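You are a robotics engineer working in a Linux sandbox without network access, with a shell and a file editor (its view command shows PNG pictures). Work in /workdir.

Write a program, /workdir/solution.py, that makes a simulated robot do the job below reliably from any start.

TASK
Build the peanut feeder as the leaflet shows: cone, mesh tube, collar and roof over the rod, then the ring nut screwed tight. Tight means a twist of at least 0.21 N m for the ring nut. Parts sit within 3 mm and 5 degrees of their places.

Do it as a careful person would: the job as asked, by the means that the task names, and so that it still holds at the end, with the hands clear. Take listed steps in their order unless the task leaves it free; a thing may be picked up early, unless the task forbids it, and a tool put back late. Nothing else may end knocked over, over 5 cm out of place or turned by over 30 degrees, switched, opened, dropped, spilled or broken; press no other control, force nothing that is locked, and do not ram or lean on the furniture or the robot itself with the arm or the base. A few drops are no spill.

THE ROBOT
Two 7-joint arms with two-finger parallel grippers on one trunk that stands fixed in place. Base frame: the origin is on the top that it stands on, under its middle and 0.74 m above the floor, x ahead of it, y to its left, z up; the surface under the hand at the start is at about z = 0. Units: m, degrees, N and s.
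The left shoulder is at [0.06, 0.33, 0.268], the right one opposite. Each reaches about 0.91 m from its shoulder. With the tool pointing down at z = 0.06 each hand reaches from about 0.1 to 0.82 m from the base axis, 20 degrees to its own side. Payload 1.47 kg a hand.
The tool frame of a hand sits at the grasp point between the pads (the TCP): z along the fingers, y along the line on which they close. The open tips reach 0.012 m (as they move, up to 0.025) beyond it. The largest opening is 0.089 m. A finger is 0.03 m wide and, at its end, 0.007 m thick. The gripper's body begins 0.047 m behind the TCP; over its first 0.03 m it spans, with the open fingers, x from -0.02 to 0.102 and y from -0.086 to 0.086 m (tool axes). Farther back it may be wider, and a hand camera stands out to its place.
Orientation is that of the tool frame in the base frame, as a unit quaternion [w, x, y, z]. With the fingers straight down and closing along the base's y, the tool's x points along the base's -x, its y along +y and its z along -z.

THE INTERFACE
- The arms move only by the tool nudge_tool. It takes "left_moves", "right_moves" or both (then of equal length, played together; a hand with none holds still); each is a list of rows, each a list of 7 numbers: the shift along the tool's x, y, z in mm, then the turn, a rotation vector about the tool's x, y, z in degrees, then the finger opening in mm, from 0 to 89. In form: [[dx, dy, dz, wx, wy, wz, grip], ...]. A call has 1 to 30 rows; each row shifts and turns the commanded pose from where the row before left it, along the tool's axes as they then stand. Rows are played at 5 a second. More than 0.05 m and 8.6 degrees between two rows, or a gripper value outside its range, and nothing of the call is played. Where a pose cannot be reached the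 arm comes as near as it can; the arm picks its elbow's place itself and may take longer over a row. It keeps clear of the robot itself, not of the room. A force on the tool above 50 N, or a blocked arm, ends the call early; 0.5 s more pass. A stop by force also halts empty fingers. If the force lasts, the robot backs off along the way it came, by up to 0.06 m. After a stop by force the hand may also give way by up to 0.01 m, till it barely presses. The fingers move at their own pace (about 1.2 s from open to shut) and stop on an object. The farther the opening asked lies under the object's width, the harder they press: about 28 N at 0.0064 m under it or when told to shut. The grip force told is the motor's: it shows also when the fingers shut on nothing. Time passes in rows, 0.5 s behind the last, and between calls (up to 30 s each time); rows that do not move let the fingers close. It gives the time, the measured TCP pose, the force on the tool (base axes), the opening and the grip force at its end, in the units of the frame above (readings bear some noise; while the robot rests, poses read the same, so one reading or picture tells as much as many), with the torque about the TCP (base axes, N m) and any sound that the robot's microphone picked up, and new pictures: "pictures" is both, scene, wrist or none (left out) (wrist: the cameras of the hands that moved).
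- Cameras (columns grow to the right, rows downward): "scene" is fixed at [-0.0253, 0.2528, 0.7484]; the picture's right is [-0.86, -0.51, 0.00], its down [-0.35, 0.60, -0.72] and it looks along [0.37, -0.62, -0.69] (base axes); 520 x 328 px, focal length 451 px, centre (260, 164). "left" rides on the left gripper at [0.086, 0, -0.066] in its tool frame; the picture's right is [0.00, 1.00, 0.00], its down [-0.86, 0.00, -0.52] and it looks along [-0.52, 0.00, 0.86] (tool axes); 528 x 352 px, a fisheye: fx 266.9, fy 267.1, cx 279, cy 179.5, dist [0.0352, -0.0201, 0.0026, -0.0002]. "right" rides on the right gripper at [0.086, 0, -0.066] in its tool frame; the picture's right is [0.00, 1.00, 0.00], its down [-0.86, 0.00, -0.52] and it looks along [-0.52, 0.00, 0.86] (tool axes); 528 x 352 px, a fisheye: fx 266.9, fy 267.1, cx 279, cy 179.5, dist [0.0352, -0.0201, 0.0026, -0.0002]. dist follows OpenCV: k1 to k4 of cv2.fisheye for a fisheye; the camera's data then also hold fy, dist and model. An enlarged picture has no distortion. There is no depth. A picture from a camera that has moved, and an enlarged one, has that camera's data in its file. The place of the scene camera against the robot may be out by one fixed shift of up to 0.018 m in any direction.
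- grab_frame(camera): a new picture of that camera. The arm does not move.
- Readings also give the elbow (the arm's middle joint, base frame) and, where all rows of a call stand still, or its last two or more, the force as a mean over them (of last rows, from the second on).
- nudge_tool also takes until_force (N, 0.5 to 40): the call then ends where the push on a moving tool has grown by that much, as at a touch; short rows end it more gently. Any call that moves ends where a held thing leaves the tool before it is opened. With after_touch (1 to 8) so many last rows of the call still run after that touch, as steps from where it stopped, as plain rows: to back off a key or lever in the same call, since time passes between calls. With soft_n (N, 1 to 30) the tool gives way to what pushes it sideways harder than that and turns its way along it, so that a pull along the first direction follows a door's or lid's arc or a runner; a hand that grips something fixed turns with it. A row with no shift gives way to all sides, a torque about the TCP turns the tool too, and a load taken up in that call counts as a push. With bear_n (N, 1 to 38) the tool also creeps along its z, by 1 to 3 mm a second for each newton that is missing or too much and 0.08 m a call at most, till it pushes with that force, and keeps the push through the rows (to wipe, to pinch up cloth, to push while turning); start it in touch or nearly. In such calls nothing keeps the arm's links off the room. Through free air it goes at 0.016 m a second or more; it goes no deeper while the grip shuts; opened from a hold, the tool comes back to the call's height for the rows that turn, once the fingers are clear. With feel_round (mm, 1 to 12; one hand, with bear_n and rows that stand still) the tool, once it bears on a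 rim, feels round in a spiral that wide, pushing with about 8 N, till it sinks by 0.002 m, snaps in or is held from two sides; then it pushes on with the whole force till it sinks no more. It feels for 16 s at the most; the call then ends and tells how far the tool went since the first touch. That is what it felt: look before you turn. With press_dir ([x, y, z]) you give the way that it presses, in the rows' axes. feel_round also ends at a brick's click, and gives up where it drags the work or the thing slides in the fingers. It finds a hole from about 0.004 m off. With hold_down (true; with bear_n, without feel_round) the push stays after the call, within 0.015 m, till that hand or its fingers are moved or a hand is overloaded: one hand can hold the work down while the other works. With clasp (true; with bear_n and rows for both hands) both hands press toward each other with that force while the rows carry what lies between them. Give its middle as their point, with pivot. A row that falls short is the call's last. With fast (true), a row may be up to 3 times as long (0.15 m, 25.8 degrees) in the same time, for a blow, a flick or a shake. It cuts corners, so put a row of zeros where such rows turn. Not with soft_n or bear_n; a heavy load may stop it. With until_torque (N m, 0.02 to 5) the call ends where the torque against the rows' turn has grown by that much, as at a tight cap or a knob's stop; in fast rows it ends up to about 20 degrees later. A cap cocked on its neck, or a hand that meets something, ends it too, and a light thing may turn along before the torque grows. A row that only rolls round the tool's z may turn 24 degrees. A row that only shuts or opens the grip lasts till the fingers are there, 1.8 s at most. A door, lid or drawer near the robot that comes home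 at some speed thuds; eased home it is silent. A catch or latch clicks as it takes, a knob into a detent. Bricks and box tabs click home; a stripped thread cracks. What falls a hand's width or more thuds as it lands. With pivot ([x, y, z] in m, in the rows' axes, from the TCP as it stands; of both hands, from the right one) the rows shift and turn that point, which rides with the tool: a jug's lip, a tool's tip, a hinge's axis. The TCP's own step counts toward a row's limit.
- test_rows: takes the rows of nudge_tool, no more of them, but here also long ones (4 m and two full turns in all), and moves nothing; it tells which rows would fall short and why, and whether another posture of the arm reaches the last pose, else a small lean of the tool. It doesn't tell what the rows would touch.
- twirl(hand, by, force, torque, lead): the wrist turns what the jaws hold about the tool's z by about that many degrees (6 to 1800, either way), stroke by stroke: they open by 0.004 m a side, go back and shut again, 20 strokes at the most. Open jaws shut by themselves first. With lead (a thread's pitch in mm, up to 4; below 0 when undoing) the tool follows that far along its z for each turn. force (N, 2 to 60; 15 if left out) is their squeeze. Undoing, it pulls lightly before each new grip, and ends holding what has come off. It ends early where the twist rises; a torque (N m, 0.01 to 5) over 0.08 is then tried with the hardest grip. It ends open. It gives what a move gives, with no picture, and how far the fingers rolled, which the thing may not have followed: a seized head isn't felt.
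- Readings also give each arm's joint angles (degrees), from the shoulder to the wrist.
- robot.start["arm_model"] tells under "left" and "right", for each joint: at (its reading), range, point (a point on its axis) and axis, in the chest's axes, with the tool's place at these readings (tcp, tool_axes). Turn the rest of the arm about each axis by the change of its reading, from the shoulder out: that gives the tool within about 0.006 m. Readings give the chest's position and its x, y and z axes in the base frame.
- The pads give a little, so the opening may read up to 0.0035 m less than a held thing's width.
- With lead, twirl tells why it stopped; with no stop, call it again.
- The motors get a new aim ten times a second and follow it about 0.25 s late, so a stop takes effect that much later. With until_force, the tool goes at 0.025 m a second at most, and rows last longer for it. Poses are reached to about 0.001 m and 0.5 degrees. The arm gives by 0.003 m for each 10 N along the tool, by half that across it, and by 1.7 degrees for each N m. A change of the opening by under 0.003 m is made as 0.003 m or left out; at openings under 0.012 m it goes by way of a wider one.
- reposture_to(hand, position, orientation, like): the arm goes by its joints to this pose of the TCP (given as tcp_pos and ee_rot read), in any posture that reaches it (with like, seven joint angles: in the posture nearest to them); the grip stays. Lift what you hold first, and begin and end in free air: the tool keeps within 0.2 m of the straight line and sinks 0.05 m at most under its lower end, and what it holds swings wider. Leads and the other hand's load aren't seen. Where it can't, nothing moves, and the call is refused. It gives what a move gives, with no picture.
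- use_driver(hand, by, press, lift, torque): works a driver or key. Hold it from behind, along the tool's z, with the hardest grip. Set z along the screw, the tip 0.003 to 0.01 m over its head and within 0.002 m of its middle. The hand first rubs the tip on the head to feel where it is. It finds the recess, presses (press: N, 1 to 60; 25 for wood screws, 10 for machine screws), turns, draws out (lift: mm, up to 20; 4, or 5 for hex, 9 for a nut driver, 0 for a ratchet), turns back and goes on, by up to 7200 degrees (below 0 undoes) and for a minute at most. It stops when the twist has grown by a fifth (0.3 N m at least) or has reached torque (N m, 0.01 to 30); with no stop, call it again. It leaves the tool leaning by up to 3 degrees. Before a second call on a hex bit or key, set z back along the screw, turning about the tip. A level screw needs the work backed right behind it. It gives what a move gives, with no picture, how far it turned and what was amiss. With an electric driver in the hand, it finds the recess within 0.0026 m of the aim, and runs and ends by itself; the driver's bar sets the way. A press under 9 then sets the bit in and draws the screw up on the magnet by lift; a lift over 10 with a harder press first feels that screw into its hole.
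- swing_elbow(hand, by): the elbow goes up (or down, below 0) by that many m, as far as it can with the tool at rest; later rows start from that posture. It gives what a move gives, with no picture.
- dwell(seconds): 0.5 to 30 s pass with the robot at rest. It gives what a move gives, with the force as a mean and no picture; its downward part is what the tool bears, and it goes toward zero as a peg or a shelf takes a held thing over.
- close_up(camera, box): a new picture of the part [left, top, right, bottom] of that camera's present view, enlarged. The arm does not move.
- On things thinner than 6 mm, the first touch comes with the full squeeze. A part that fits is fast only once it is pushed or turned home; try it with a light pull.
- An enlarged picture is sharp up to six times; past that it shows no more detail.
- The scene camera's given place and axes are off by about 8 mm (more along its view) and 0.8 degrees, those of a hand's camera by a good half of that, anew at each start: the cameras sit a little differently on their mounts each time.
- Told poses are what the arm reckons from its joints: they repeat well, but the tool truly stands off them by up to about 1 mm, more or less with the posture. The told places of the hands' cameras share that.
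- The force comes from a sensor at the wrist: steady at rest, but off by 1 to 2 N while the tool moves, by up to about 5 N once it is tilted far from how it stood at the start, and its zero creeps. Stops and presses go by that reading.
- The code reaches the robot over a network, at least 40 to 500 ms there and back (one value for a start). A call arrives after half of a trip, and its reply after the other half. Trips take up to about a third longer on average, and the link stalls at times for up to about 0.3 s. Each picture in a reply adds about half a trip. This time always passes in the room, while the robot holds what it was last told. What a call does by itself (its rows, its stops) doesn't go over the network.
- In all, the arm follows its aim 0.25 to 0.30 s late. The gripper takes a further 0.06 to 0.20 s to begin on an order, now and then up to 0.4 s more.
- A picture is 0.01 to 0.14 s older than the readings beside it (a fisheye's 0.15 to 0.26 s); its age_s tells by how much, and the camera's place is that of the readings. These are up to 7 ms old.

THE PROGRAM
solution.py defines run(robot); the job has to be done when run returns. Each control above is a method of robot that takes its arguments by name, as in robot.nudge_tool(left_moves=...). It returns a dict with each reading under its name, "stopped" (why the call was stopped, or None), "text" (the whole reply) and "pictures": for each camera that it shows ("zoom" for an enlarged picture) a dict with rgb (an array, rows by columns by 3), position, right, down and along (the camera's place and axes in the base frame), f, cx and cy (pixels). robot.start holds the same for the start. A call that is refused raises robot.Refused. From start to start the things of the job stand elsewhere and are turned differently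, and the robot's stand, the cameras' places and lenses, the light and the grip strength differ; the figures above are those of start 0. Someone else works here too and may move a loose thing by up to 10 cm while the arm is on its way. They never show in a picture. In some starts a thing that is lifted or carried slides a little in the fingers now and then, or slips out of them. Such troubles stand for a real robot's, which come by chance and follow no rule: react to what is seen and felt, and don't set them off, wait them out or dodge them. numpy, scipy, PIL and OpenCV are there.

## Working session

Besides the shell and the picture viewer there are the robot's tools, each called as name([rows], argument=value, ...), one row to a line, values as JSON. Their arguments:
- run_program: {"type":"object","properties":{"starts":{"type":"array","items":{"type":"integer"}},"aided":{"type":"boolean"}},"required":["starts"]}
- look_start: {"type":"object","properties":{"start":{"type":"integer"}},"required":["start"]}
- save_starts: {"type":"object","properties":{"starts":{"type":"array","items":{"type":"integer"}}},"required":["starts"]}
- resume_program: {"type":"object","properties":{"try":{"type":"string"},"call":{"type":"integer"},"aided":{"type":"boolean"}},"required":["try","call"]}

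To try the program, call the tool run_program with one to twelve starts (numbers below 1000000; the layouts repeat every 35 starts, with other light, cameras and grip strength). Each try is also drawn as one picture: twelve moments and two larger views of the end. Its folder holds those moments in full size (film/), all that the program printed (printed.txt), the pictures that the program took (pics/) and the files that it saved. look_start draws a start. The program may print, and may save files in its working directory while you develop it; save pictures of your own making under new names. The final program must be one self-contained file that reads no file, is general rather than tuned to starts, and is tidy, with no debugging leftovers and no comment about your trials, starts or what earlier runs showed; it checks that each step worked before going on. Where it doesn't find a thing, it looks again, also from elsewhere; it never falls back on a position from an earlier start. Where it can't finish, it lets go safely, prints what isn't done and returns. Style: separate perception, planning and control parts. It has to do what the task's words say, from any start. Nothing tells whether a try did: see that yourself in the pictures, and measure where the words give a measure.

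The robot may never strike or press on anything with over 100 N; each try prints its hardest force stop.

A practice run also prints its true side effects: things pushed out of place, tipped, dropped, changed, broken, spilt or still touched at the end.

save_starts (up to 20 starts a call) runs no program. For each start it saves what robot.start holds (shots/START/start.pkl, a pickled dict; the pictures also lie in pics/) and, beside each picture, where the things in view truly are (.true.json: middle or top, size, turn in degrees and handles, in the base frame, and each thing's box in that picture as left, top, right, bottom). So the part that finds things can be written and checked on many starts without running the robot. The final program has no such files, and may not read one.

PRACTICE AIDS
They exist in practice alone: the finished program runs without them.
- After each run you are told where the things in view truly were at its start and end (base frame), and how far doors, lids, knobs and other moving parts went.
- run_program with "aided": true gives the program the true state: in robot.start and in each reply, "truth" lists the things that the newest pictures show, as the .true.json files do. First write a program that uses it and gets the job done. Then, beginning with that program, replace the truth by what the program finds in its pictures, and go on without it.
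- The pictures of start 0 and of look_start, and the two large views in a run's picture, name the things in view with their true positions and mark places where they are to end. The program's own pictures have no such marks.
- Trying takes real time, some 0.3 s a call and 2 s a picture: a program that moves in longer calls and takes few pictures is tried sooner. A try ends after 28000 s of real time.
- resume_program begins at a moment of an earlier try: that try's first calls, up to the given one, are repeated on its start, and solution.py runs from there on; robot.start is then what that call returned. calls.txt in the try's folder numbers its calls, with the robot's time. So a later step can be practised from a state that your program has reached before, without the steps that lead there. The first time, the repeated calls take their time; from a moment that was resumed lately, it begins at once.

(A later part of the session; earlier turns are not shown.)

View /workdir/dev/a.png

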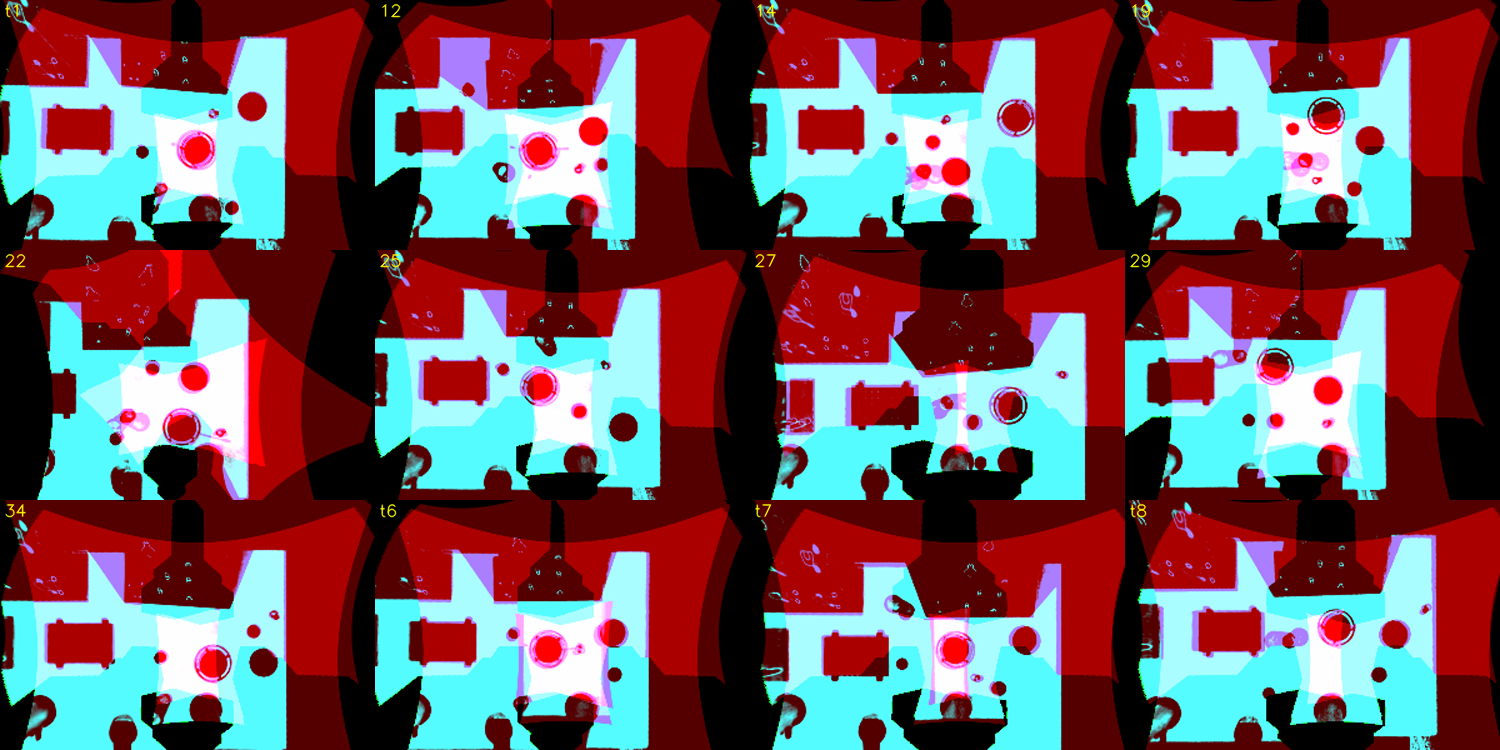

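```bash
cd /workdir && ls && wc -l src/* dev/*.py && cat src/00_head.py src/10_shapes.py src/15_parts.py src/17_gripper.py
```

```text
dev
pics
runs
shots
solution.py
src
start0
   84 src/00_head.py
   98 src/10_shapes.py
    9 src/15_parts.py
   38 src/17_gripper.py
   95 src/20_camera.py
  138 src/30_fit.py
   72 src/35_table.py
  125 src/50_arm.py
  161 src/55_room.py
   71 src/70_hand.py
   41 src/75_eyes.py
   66 dev/base.py
   35 dev/caps.py
   38 dev/carve.py
   66 dev/dimfit.py
   13 dev/dims0.py
   11 dev/dims1.py
   15 dev/dims2.py
   45 dev/e1.py
   12 dev/e10.py
   14 dev/e11.py
   11 dev/e12.py
   31 dev/e2.py
   16 dev/e3.py
   19 dev/e4.py
   19 dev/e5.py
   14 dev/e6.py
    8 dev/e7.py
   18 dev/e8.py
   16 dev/e9.py
   26 dev/fake.py
   36 dev/kin.py
    6 dev/lib.py
   35 dev/log.py
   14 dev/mont.py
   22 dev/rect.py
   12 dev/sv.py
   11 dev/t_arm.py
   10 dev/t_left.py
    8 dev/t_map.py
   15 dev/t_wall.py
   15 dev/tab.py
   79 dev/x.py
 1688 total
"""Build the peanut feeder: cone, mesh tube, collar and roof over the rod, then the ring nut.

The right arm does the work and sees with its own camera; the left arm is parked.
Lengths are in metres and angles in degrees unless a name says otherwise.
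"""
import copy
import itertools
from dataclasses import dataclass, field

import cv2
import numpy as np
from scipy.optimize import least_squares
from scipy.spatial.transform import Rotation

UP = np.array([0.0, 0.0, 1.0])
FISHEYE_FIELD = 1.05


class Trouble(Exception):
    """A step did not work; its caller may look again and retry."""


class GiveUp(Exception):
    """The job cannot be finished."""


# ----------------------------------------------------------------------------------------------
# Geometry
# ----------------------------------------------------------------------------------------------

def unit(v):
    return v / (np.linalg.norm(v, axis=-1, keepdims=True) + 1e-12)


def wrap(angle, half=180.0):
    return (angle + half) % (2 * half) - half


def heading(angle):
    return np.array([np.cos(np.radians(angle)), np.sin(np.radians(angle)), 0.0])


def bearing(v):
    return np.degrees(np.arctan2(v[..., 1], v[..., 0]))


def turn(vector):
    """Rotation matrix of a rotation vector in degrees."""
    return Rotation.from_rotvec(vector, degrees=True).as_matrix()


def angle_between(a, b):
    return np.degrees(np.arctan2(np.linalg.norm(np.cross(a, b)), np.dot(a, b)))


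def ramp(x, low, high):
    """0 at `low`, 1 at `high`, linear between."""
    return np.clip((x - low) / (high - low), 0.0, 1.0)


@dataclass
class Frame:
    """A rigid placement: origin and axes."""
    p: np.ndarray
    R: np.ndarray = field(default_factory=lambda: np.eye(3))

    def __matmul__(self, other):
        return Frame(self.outer(other.p), self.R @ other.R)

    def inverse(self):
        return Frame(-self.p @ self.R, self.R.T)

    def outer(self, points):
        return np.asarray(points) @ self.R.T + self.p

    def inner(self, points):
        return (np.asarray(points) - self.p) @ self.R

    def shifted(self, shift):
        return Frame(self.p + shift, self.R)

    @property
    def tilt(self):
        return angle_between(self.R[:, 2], UP)


# ----------------------------------------------------------------------------------------------
# The parts' shapes
# ----------------------------------------------------------------------------------------------

class Shape:
    """A body of revolution about z with its foot at z = 0, plus rings of round wire.

    `profile` lists (radius, height) from the foot up; a ring is (middle, axis, radius, wire radius).
    All are given in millimetres.
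    """

    def __init__(self, name, material, profile, rings=()):
        self.name, self.material = name, material
        self.profile = np.array(profile, float) / 1000
        self.rings = [(np.array(c) / 1000, np.array(a, float), r / 1000, w / 1000) for c, a, r, w in rings]
        self.radius = max([self.profile[:, 0].max()] + [r + w for _, _, r, w in self.rings])
        self.height = max([self.profile[-1, 1]]
                          + [c[2] + w + r * (1 - a[2]) for c, a, r, w in self.rings])

    def hull(self, margin=0.0):
        """Points round the body, `margin` away from it."""
        circles = [(r, z) for r, z in self.profile] + [(self.radius, middle[2] + way * (wire + r * (1 - axis[2])))
                                                       for middle, axis, r, wire in self.rings for way in (-1, 1)]
        return np.array([(r + margin) * heading(angle) + (z + margin * (2 * z / self.height - 1)) * UP
                         for r, z in circles for angle in range(0, 360, 20)])

    def distance(self, points):
        """Distance of points from the body, 0 inside."""
        rz = np.stack([np.hypot(points[..., 0], points[..., 1]), points[..., 2]], axis=-1)
        r, z = self.profile.T
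        corners = np.vstack([[0, z[0]], self.profile, [0, z[-1]]])
        d = np.full(points.shape[:-1], np.inf)
        for a, b in zip(corners, corners[1:]):
            t = np.clip((rz - a) @ (b - a) / ((b - a) @ (b - a)), 0, 1)
            d = np.minimum(d, np.linalg.norm(rz - a - t[..., None] * (b - a), axis=-1))
        d[rz[..., 0] < np.interp(rz[..., 1], z, r, left=0, right=0)] = 0
        for middle, axis, radius, wire in self.rings:
            along = (points - middle) @ axis
            across = np.linalg.norm(points - middle - along[..., None] * axis, axis=-1)
            d = np.minimum(d, np.maximum(np.hypot(across - radius, along) - wire, 0))
        return d

    def hides(self, eye, points, beyond=-0.002):
        """Whether the lines of sight from `eye` to `points`, made longer by `beyond`, meet the body."""
        rays = unit(points - eye)
        middle = np.array([0, 0, self.height / 2])
        reach = np.hypot(self.radius, self.height / 2)
        t = rays @ (middle - eye) - reach
        end = np.minimum(t + 2 * reach, np.linalg.norm(points - eye, axis=-1) + beyond)
        met = np.zeros(len(points), bool)
        going = (np.linalg.norm(np.cross(rays, middle - eye), axis=-1) < reach) & (t < end)
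        for _ in range(80):
            i = np.flatnonzero(going)
            if not len(i):
                break
            d = self.distance(eye + rays[i] * t[i, None])
            met[i] = d < 5e-5
            t[i] += np.maximum(d, 2e-4)
            going[i] = ~met[i] & (t[i] < end[i])
        return met

    def outline(self, eye):
        """Points of the silhouette seen from `eye`, and the outward direction at each."""
        spacing = self.radius / 14
        points, tangents = [], []

        def circle(radius, axis):
            a = np.linspace(0, 2 * np.pi, max(int(2 * np.pi * radius / spacing), 12), endpoint=False)
            spokes = np.outer(np.cos(a), [1, 0, 0]) + np.outer(np.sin(a), np.cross(axis, [1, 0, 0]))
            return radius * spokes, np.cross(axis, spokes)

        for r, z in self.profile:
            rim, tangent = circle(r, UP)
            points.append(rim + z * UP)
            tangents.append(tangent)
        for (r0, z0), (r1, z1) in zip(self.profile, self.profile[1:]):
            cosine = (r0 + (r1 - r0) / (z1 - z0 + 1e-9) * (eye[2] - z0)) / (np.hypot(*eye[:2]) + 1e-9)
            if z1 > z0 and abs(cosine) < 1:
                for side in (-1, 1):
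                    spoke = heading(bearing(eye) + side * np.degrees(np.arccos(cosine)))
                    a, b = r0 * spoke + z0 * UP, r1 * spoke + z1 * UP
                    line = np.linspace(a, b, int(np.linalg.norm(b - a) / spacing) + 3)[1:-1]
                    points.append(line)
                    tangents.append(np.tile(b - a, (len(line), 1)))
        for middle, axis, radius, wire in self.rings:
            core, tangent = circle(radius, axis)
            across = unit(np.cross(tangent, core + middle - eye))
            points += [core + middle + wire * across, core + middle - wire * across]
            tangents += [tangent, tangent]
        points = np.vstack(points)
        across = unit(np.cross(np.vstack(tangents), points - eye))
        ahead = self.hides(eye, points + 2e-4 * across, beyond=1.0)
        behind = self.hides(eye, points - 2e-4 * across, beyond=1.0)
        edge = ahead != behind
        return points[edge], np.where(ahead[:, None], -across, across)[edge]



DISH = Shape("dish", "green", [(49, 0), (54, 14)], [((0, 0, 11), (0, 0, 1), 70.5, 2)])
ROD = Shape("rod", "steel", [(3, 0), (3, 157), (2, 158)])
CONE = Shape("cone", "yellow", [(23, 0), (23, 2), (9, 18), (9, 33)])
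TUBE = Shape("mesh tube", "steel", [(28, 0), (28, 110)])
COLLAR = Shape("collar", "black", [(24.5, 0), (24.5, 8), (29, 8), (29, 11), (9, 11), (9, 24)])
ROOF = Shape("roof", "green", [(56, 0), (56, 1.5), (12, 20), (12, 36)])
NUT = Shape("ring nut", "brass", [(9, 0), (9, 12)], [((0, 0, 24), (0, 1, 0), 12.4, 2.8)])


# ----------------------------------------------------------------------------------------------
# The gripper's shape, in tool axes
# ----------------------------------------------------------------------------------------------

def finger_reach(opening):
    """How far the fingertips stand beyond the grasp point; the fingers swing on an arc."""
    return np.interp(opening, [0.0, 0.018, 0.032, 0.042, 0.056, 0.075, 0.089],
                     [0.0245, 0.025, 0.0246, 0.0237, 0.0214, 0.0168, 0.012])


def hand_spheres(opening):
    """Spheres (x, y, z, radius) in tool axes that cover the hand; the pads come first."""
    half, tip = opening / 2, finger_reach(opening)
    pads = [(x, side * (half + 0.004), tip - back, 0.004)
            for side in (-1, 1) for x in (-0.011, 0.0, 0.011) for back in (0.004, 0.02, 0.036)]
    links = [(0, side * (half + out), z, r) for side in (-1, 1)
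             for out, z, r in ((0.014, tip - 0.042, 0.014), (0.028, -0.05, 0.018))]
    body = [(0, y, -0.068, 0.022) for y in (-0.032, 0, 0.032)]
    body += [(0, -0.018, -0.095, 0.036), (0, 0.018, -0.095, 0.036), (0, 0, -0.13, 0.042),
             (-0.044, 0, -0.095, 0.02), (-0.044, 0, -0.115, 0.02),
             (0.092, 0, -0.087, 0.022), (0.068, 0, -0.112, 0.02)]
    return np.array(pads + links + body)


PAD_SPHERES = 18


def finger_boxes(opening, margin):
    """Point clouds of the boxes that cover the fingers."""
    half, tip = opening / 2, finger_reach(opening)
    for side, (wide, thick, back, front) in itertools.product(
            (-1, 1), ((0.015, 0.0075, -0.045, 0.0), (0.015, 0.014, -0.06, -0.015), (0.019, 0.04, -0.075, -0.036))):
        yield np.array(list(itertools.product(
            np.linspace(-wide - margin, wide + margin, 3),
            side * np.linspace(half - margin, half + thick + margin, 3),
            np.linspace(tip + back, tip + front + margin, 4))))
```

```bash
cd /workdir && cat src/20_camera.py src/30_fit.py src/35_table.py
```

```text
# ----------------------------------------------------------------------------------------------
# Perception: pictures and colours
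# ----------------------------------------------------------------------------------------------

class Lens:
    """Pinhole or fisheye projection between camera axes and pixels."""

    def __init__(self, data):
        self.f = np.array([data["f"], data.get("fy", data["f"])])
        self.c = np.array([data["cx"], data["cy"]])
        self.k = np.array(data["dist"]) if data.get("model") == "fisheye" else None
        self.size = np.array(data["rgb"].shape[1::-1])

    def project(self, q):
        if self.k is None:
            return q[..., :2] / np.maximum(q[..., 2:], 1e-4) * self.f + self.c
        r = np.hypot(q[..., 0], q[..., 1]) + 1e-12
        t = np.arctan2(r, q[..., 2])
        d = t * np.polyval([*self.k[::-1], 1.0], np.minimum(t, 1.5) ** 2)
        return q[..., :2] * (d / r)[..., None] * self.f + self.c

    def shows(self, uv, border=2):
        inside = np.all((uv > border) & (uv < self.size - 1 - border), axis=-1)
        if self.k is None:
            return inside
        return inside & (np.linalg.norm((uv - self.c) / self.f, axis=-1) < FISHEYE_FIELD)


def log_colours(rgb, blur):
    """Per pixel: red against green, blue against yellow, and brightness, all as logarithms."""
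    r, g, b = cv2.split(np.log(cv2.GaussianBlur(rgb.astype(np.float32), (0, 0), blur) + 6))
    return np.dstack([r - g, b - (r + g) / 2, (r + g + b) / 3])


def wood_colour(rgb):
    """The table's colour in a picture that shows a good deal of it."""
    c = log_colours(rgb, 1.0)
    return np.median(c[(c[..., 0] > 0.05) & (c[..., 1] < -0.25) & (c[..., 2] > 3.6)], axis=0)


def likeness(c, material):
    """How much (0 to 1) log colours, taken relative to the table's, look like a material."""
    red, blue, bright = c[..., 0], c[..., 1], c[..., 2]
    if material == "wood":
        return ramp(np.hypot(1.4 * red, blue), 0.2, 0.1) * ramp(bright, -2.0, -1.6)
    if material == "green":
        return ramp(red, -0.25, -0.45) * ramp(blue, 0.1, 0.25)
    if material == "yellow":
        return ramp(blue, -0.6, -1.0)
    if material == "brass":
        return ramp(blue, -0.1, -0.3) * ramp(red, -0.2, -0.1)
    grey = ramp(blue, 0.05, 0.2) * ramp(red + 0.3 * blue, -0.2, -0.12)
    if material == "steel":
        return grey * ramp(bright, -1.2, -0.8)
    if material == "paper":
        return grey * ramp(bright, -0.9, -0.5)
    return np.maximum(grey * ramp(bright, 0.0, -0.4), ramp(bright, -1.4, -1.9) * ramp(red, -0.45, -0.3))


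class Picture:
    """A picture with the camera's told place and the corrected one."""

    def __init__(self, data, mount, wood):
        self.lens = Lens(data)
        axes = np.array([data["right"], data["down"], data["along"]], float).T
        self.told = Frame(np.array(data["position"], float), Rotation.from_matrix(axes).as_matrix())
        self.camera = self.told @ mount
        self.rgb = data["rgb"]
        self.smooth = cv2.GaussianBlur(self.rgb.astype(np.float32), (0, 0), 0.8)
        self.colours = log_colours(self.rgb, 0.8) - wood.astype(np.float32)
        self.free = self.lens.shows(np.moveaxis(np.indices(self.lens.size), 0, -1)).T.astype(np.float32, order="C")
        self.materials = {}

    def project(self, points):
        return self.lens.project(self.camera.inner(points))

    def pixel_size(self, point):
        return max(np.linalg.norm(self.camera.inner(point)), 0.03) / self.lens.f[0]

    def cover(self, points):
        """Leave out the pixels behind the hull of these points."""
        uv = np.clip(self.project(points), -1e4, 1e4)
        cv2.fillConvexPoly(self.free, cv2.convexHull(np.round(uv).astype(np.int32)), 0.0)

    def material(self, name):
        if name not in self.materials:
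            self.materials[name] = likeness(self.colours, name).astype(np.float32)
        return self.materials[name]

    @staticmethod
    def sample(image, uv):
        uv = np.clip(uv, -1e4, 1e4).astype(np.float32)
        return cv2.remap(image, uv[..., 0], uv[..., 1], cv2.INTER_LINEAR)


# ----------------------------------------------------------------------------------------------
# Perception: fitting outlines to pictures
# ----------------------------------------------------------------------------------------------

@dataclass
class Thing:
    """Shapes, each at a height above a common place, whose place a fit may change.

    `doubt` says by how much: three shifts and three turns, about the axes `axes`.
    """
    layers: list
    place: Frame
    doubt: tuple
    axes: np.ndarray = field(default_factory=lambda: np.eye(3))
    measured: tuple = None
    match: float = 0.0
    in_view: float = 0.0

    def bodies(self):
        return [(shape, self.place @ Frame(height * UP)) for shape, height in self.layers]


def visible_outline(picture, shape, place, others):
    """The outline's unhidden points and their outward directions, and their share of the whole."""
    points, outward = shape.outline(place.inner(picture.camera.p))
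    points, outward = place.outer(points), outward @ place.R.T
    seen = picture.sample(picture.free, picture.project(points)[None])[0] > 0.99
    for other, frame in others:
        seen &= ~other.hides(frame.inner(picture.camera.p), frame.inner(points))
    return points[seen], outward[seen], seen.mean()


def find_edges(picture, material, uv, normals, reach):
    """How many pixels along each normal the material ends, and how clearly (0 to 1)."""
    offsets = np.arange(-reach - 3, reach + 3.01, 0.5)
    line = uv[:, None] + offsets[:, None] * normals[:, None]
    like, rgb = picture.sample(picture.material(material), line), picture.sample(picture.smooth, line)
    step = np.linalg.norm(rgb[:, 8:-4] - rgb[:, 4:-8], axis=-1)
    step /= np.linalg.norm(rgb, axis=-1).mean(axis=1, keepdims=True) + 30
    inside = np.maximum(like[:, :-12], like[:, 3:-9])
    ends = np.clip(inside - 0.8 * like[:, 12:], 0, 1) * picture.sample(picture.free, line[:, 12:])
    peak = (step[:, 1:-1] >= step[:, :-2]) & (step[:, 1:-1] > step[:, 2:])
    score = peak * np.sqrt(step[:, 1:-1]) * ends[:, 1:-1]
    best = np.argmax(score * (1 - 0.4 * np.abs(offsets[7:-7]) / reach), axis=1)
    row = np.arange(len(uv))
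    a, b, c = (step[row, best + k] for k in range(3))
    offset = offsets[best + 7] + 0.5 * np.clip(0.5 * (a - c) / np.minimum(a - 2 * b + c, -1e-9), -1, 1)
    return offset, ramp(score[row, best], 0.03, 0.15)


class Fit:
    """Moves things, and if wanted the camera's mount, till their outlines lie on the pictures' edges.

    Unknowns: the mount (6); for each picture the arm's error (3) and a bias of its edges (1);
    for each thing its place (6). Turns are in radians here.
    """

    def __init__(self, things, pictures, mount, certainty=None, obstacles=()):
        self.things, self.pictures, self.mount, self.obstacles = things, pictures, mount, list(obstacles)
        self.first_places = [thing.place for thing in things]
        arm_error = 1e-6 if certainty is None else 4e-4
        doubts = np.concatenate([np.full(6, 1e-6)] + [[arm_error] * 3 + [0.25]] * len(pictures)
                                + [np.array(thing.doubt) * np.repeat([1, np.pi / 180], 3) + 1e-6 for thing in things])
        self.prior = np.diag(doubts ** -2.0)
        if certainty is not None:
            self.prior[:6, :6] = certainty
        self.x = np.zeros(len(doubts))
        self.information = self.prior

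    def picture_columns(self, k):
        return slice(6 + 4 * k, 10 + 4 * k)

    def thing_columns(self, k):
        first = 6 + 4 * len(self.pictures) + 6 * k
        return slice(first, first + 6)

    @property
    def new_mount(self):
        return self.mount @ Frame(self.x[:3], turn(np.degrees(self.x[3:6])))

    @property
    def new_certainty(self):
        return np.linalg.inv(np.linalg.inv(self.information)[:6, :6])

    def apply(self):
        for k, picture in enumerate(self.pictures):
            picture.camera = (picture.told @ self.new_mount).shifted(self.x[self.picture_columns(k)][:3])
        for k, (thing, first) in enumerate(zip(self.things, self.first_places)):
            shift, spin = self.x[self.thing_columns(k)].reshape(2, 3) @ thing.axes.T
            thing.place = Frame(first.p + shift, turn(np.degrees(spin)) @ first.R)

    def sightings(self, reach):
        """For each outline in each picture: the thing, its share in view, and linear equations."""
        bodies = [(k, shape, frame) for k, thing in enumerate(self.things) for shape, frame in thing.bodies()]
        for (j, picture), (k, shape, frame) in itertools.product(enumerate(self.pictures), bodies):
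            thing, camera = self.things[k], picture.camera
            if thing.measured and shape not in thing.measured:
                continue
            others = [(s, f) for _, s, f in bodies if f is not frame] + self.obstacles
            points, outward, share = visible_outline(picture, shape, frame, others)
            if len(points) < 10:
                continue
            uv = picture.project(points)
            normals = unit(picture.project(points + 1e-4 * outward) - uv)
            pixel = picture.pixel_size(frame.p)
            offsets, weights = find_edges(picture, shape.material, uv, normals, max(np.ceil(reach / pixel), 2))
            slope = np.stack([np.sum((picture.project(points + 1e-5 * e) - uv) * normals, axis=1) / 1e-5
                              for e in np.eye(3)], axis=1)
            A = np.zeros((len(points), len(self.x)))
            A[:, :6] = -np.hstack([slope @ camera.R, np.cross(points - camera.p, slope) @ camera.R])
            A[:, self.picture_columns(j)] = np.column_stack([-slope, np.ones(len(points))])
            A[:, self.thing_columns(k)] = np.hstack([slope @ thing.axes, np.cross(points - thing.place.p, slope) @ thing.axes])
            offsets = offsets + A @ self.x - self.x[self.picture_columns(j)][3]
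            yield k, share, A, offsets, weights, np.full(len(points), pixel)

    def run(self, reaches):
        for thing in self.things:
            thing.match = thing.in_view = 0.0
        for reach in reaches:
            self.apply()
            found = list(self.sightings(reach))
            if not found:
                return self
            owners = np.concatenate([np.full(len(f[3]), f[0]) for f in found])
            A, offsets, weights, pixels = (np.concatenate([f[i] for f in found]) for i in range(2, 6))
            fine = np.maximum(2e-4 / pixels, 0.5)
            for tolerance in np.geomspace(np.maximum(0.7 * reach / pixels, fine), np.maximum(0.12 * reach / pixels, fine), 8):
                w = 0.3 * weights / (1 + ((A @ self.x - offsets) / tolerance) ** 2) ** 2 / tolerance ** 2
                self.information = self.prior + (A.T * w) @ A
                self.x = np.linalg.solve(self.information, (A.T * w) @ offsets)
            close = np.abs(A @ self.x - offsets) < np.maximum(6e-4 / pixels, 0.9)
            for k, thing in enumerate(self.things):
                thing.match = np.sum((weights * close)[owners == k]) / max(np.sum(owners == k), 1)
                thing.in_view = max([f[1] for f in found if f[0] == k], default=0.0)
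        self.apply()
        return self


# ----------------------------------------------------------------------------------------------
# Perception: the table and what stands round it
# ----------------------------------------------------------------------------------------------

CELL = 0.005
GRID_X, GRID_Y = np.arange(-0.1, 0.9, CELL), np.arange(-1.1, 0.5, CELL)
GRID = np.stack(np.broadcast_arrays(GRID_X[:, None], GRID_Y[None], 0.0), axis=-1)


def from_above(pictures, material):
    """Per picture, maps of the table's plane: where it shows the material, and where it shows at all."""
    uvs = [picture.project(GRID) for picture in pictures]
    seen = np.array([picture.sample(picture.free, uv) for picture, uv in zip(pictures, uvs)])
    return seen * np.array([p.sample(p.material(material), uv) for p, uv in zip(pictures, uvs)]), seen


def table_edge(wood, seen, positions, plausible):
    """Where the wood begins along the maps' second axis, or None."""
    amount, share = wood.sum(axis=0) * CELL, wood.sum(axis=0) / (seen.sum(axis=0) + 0.2)
    before = np.repeat([1 / 6, 0], 6)
    rise = np.correlate(amount, before[::-1] - before, "same") * (1 - np.correlate(share, before, "same")) ** 2
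    best = np.argmax(rise * plausible)
    return positions[best - 1:best + 1].mean() if rise[best] > 0.04 else None


def right_edge(pictures):
    wood, seen = (m.max(axis=0)[(GRID_X > 0) & (GRID_X < 0.55)] for m in from_above(pictures, "wood"))
    return table_edge(wood, seen, GRID_Y, (GRID_Y < -0.4) & (GRID_Y > -1.05))


def front_edge(pictures):
    wood, seen = (m.max(axis=0).T[:, ::-1] for m in from_above(pictures, "wood"))
    for i in np.flatnonzero((wood > 0.6).sum(axis=0) * CELL > 0.05):
        return min(GRID_X[::-1][i], 0.8)
    return None


@dataclass
class Leaflet:
    """A standing leaflet: `foot` is the middle of its lower edge, with x pointing into it."""
    foot: Frame
    half_width: float = 0.215
    HEIGHT, SLOPE = 0.27, np.radians(25)

    def distance(self, points):
        x, y, z = np.moveaxis(self.foot.inner(points), -1, 0)
        gaps = np.stack([z * np.sin(self.SLOPE) - x * np.cos(self.SLOPE), np.abs(y) - self.half_width, z - self.HEIGHT])
        return np.linalg.norm(np.maximum(gaps, 0), axis=0) + np.minimum(gaps.max(axis=0), 0)


def find_leaflets(pictures):
    """Leaflets show as a straight edge with wood before it and paper behind it."""
    wood = from_above(pictures, "wood")[0].max(axis=0)
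    paper = from_above(pictures, "paper")[0].max(axis=0) * (1 - wood)
    edge = np.roll(wood, 2, axis=0) * np.roll(cv2.dilate(paper, np.ones((3, 1))), -2, axis=0)
    edge *= ramp(np.roll(cv2.blur(wood, (1, 16)), -9, axis=0), 0.5, 0.2) * (GRID_X > 0.3)[:, None]
    turns, reach = np.arange(-16, 17), int(Leaflet.half_width / CELL)
    scores = []
    for angle in turns:
        line = np.zeros((2 * reach + 1, 2 * reach + 1), np.float32)
        line[reach] = 1 / len(line)
        scores.append(cv2.filter2D(edge, -1, cv2.warpAffine(
            line, cv2.getRotationMatrix2D((reach, reach), float(angle), 1), line.shape), borderType=cv2.BORDER_CONSTANT))
    scores, leaflets = np.array(scores), []
    while scores.max() > 0.3:
        k, i, j = np.unravel_index(scores.argmax(), scores.shape)
        leaflets.append(Leaflet(Frame(GRID[i, j] - [CELL, 0, 0], turn(turns[k] * UP)),
                                Leaflet.half_width + 0.4 * max(0.9 - scores.max(), 0)))
        scores[:, :, np.abs(GRID_Y - GRID_Y[j]) < 1.8 * Leaflet.half_width] = 0
    return leaflets
```

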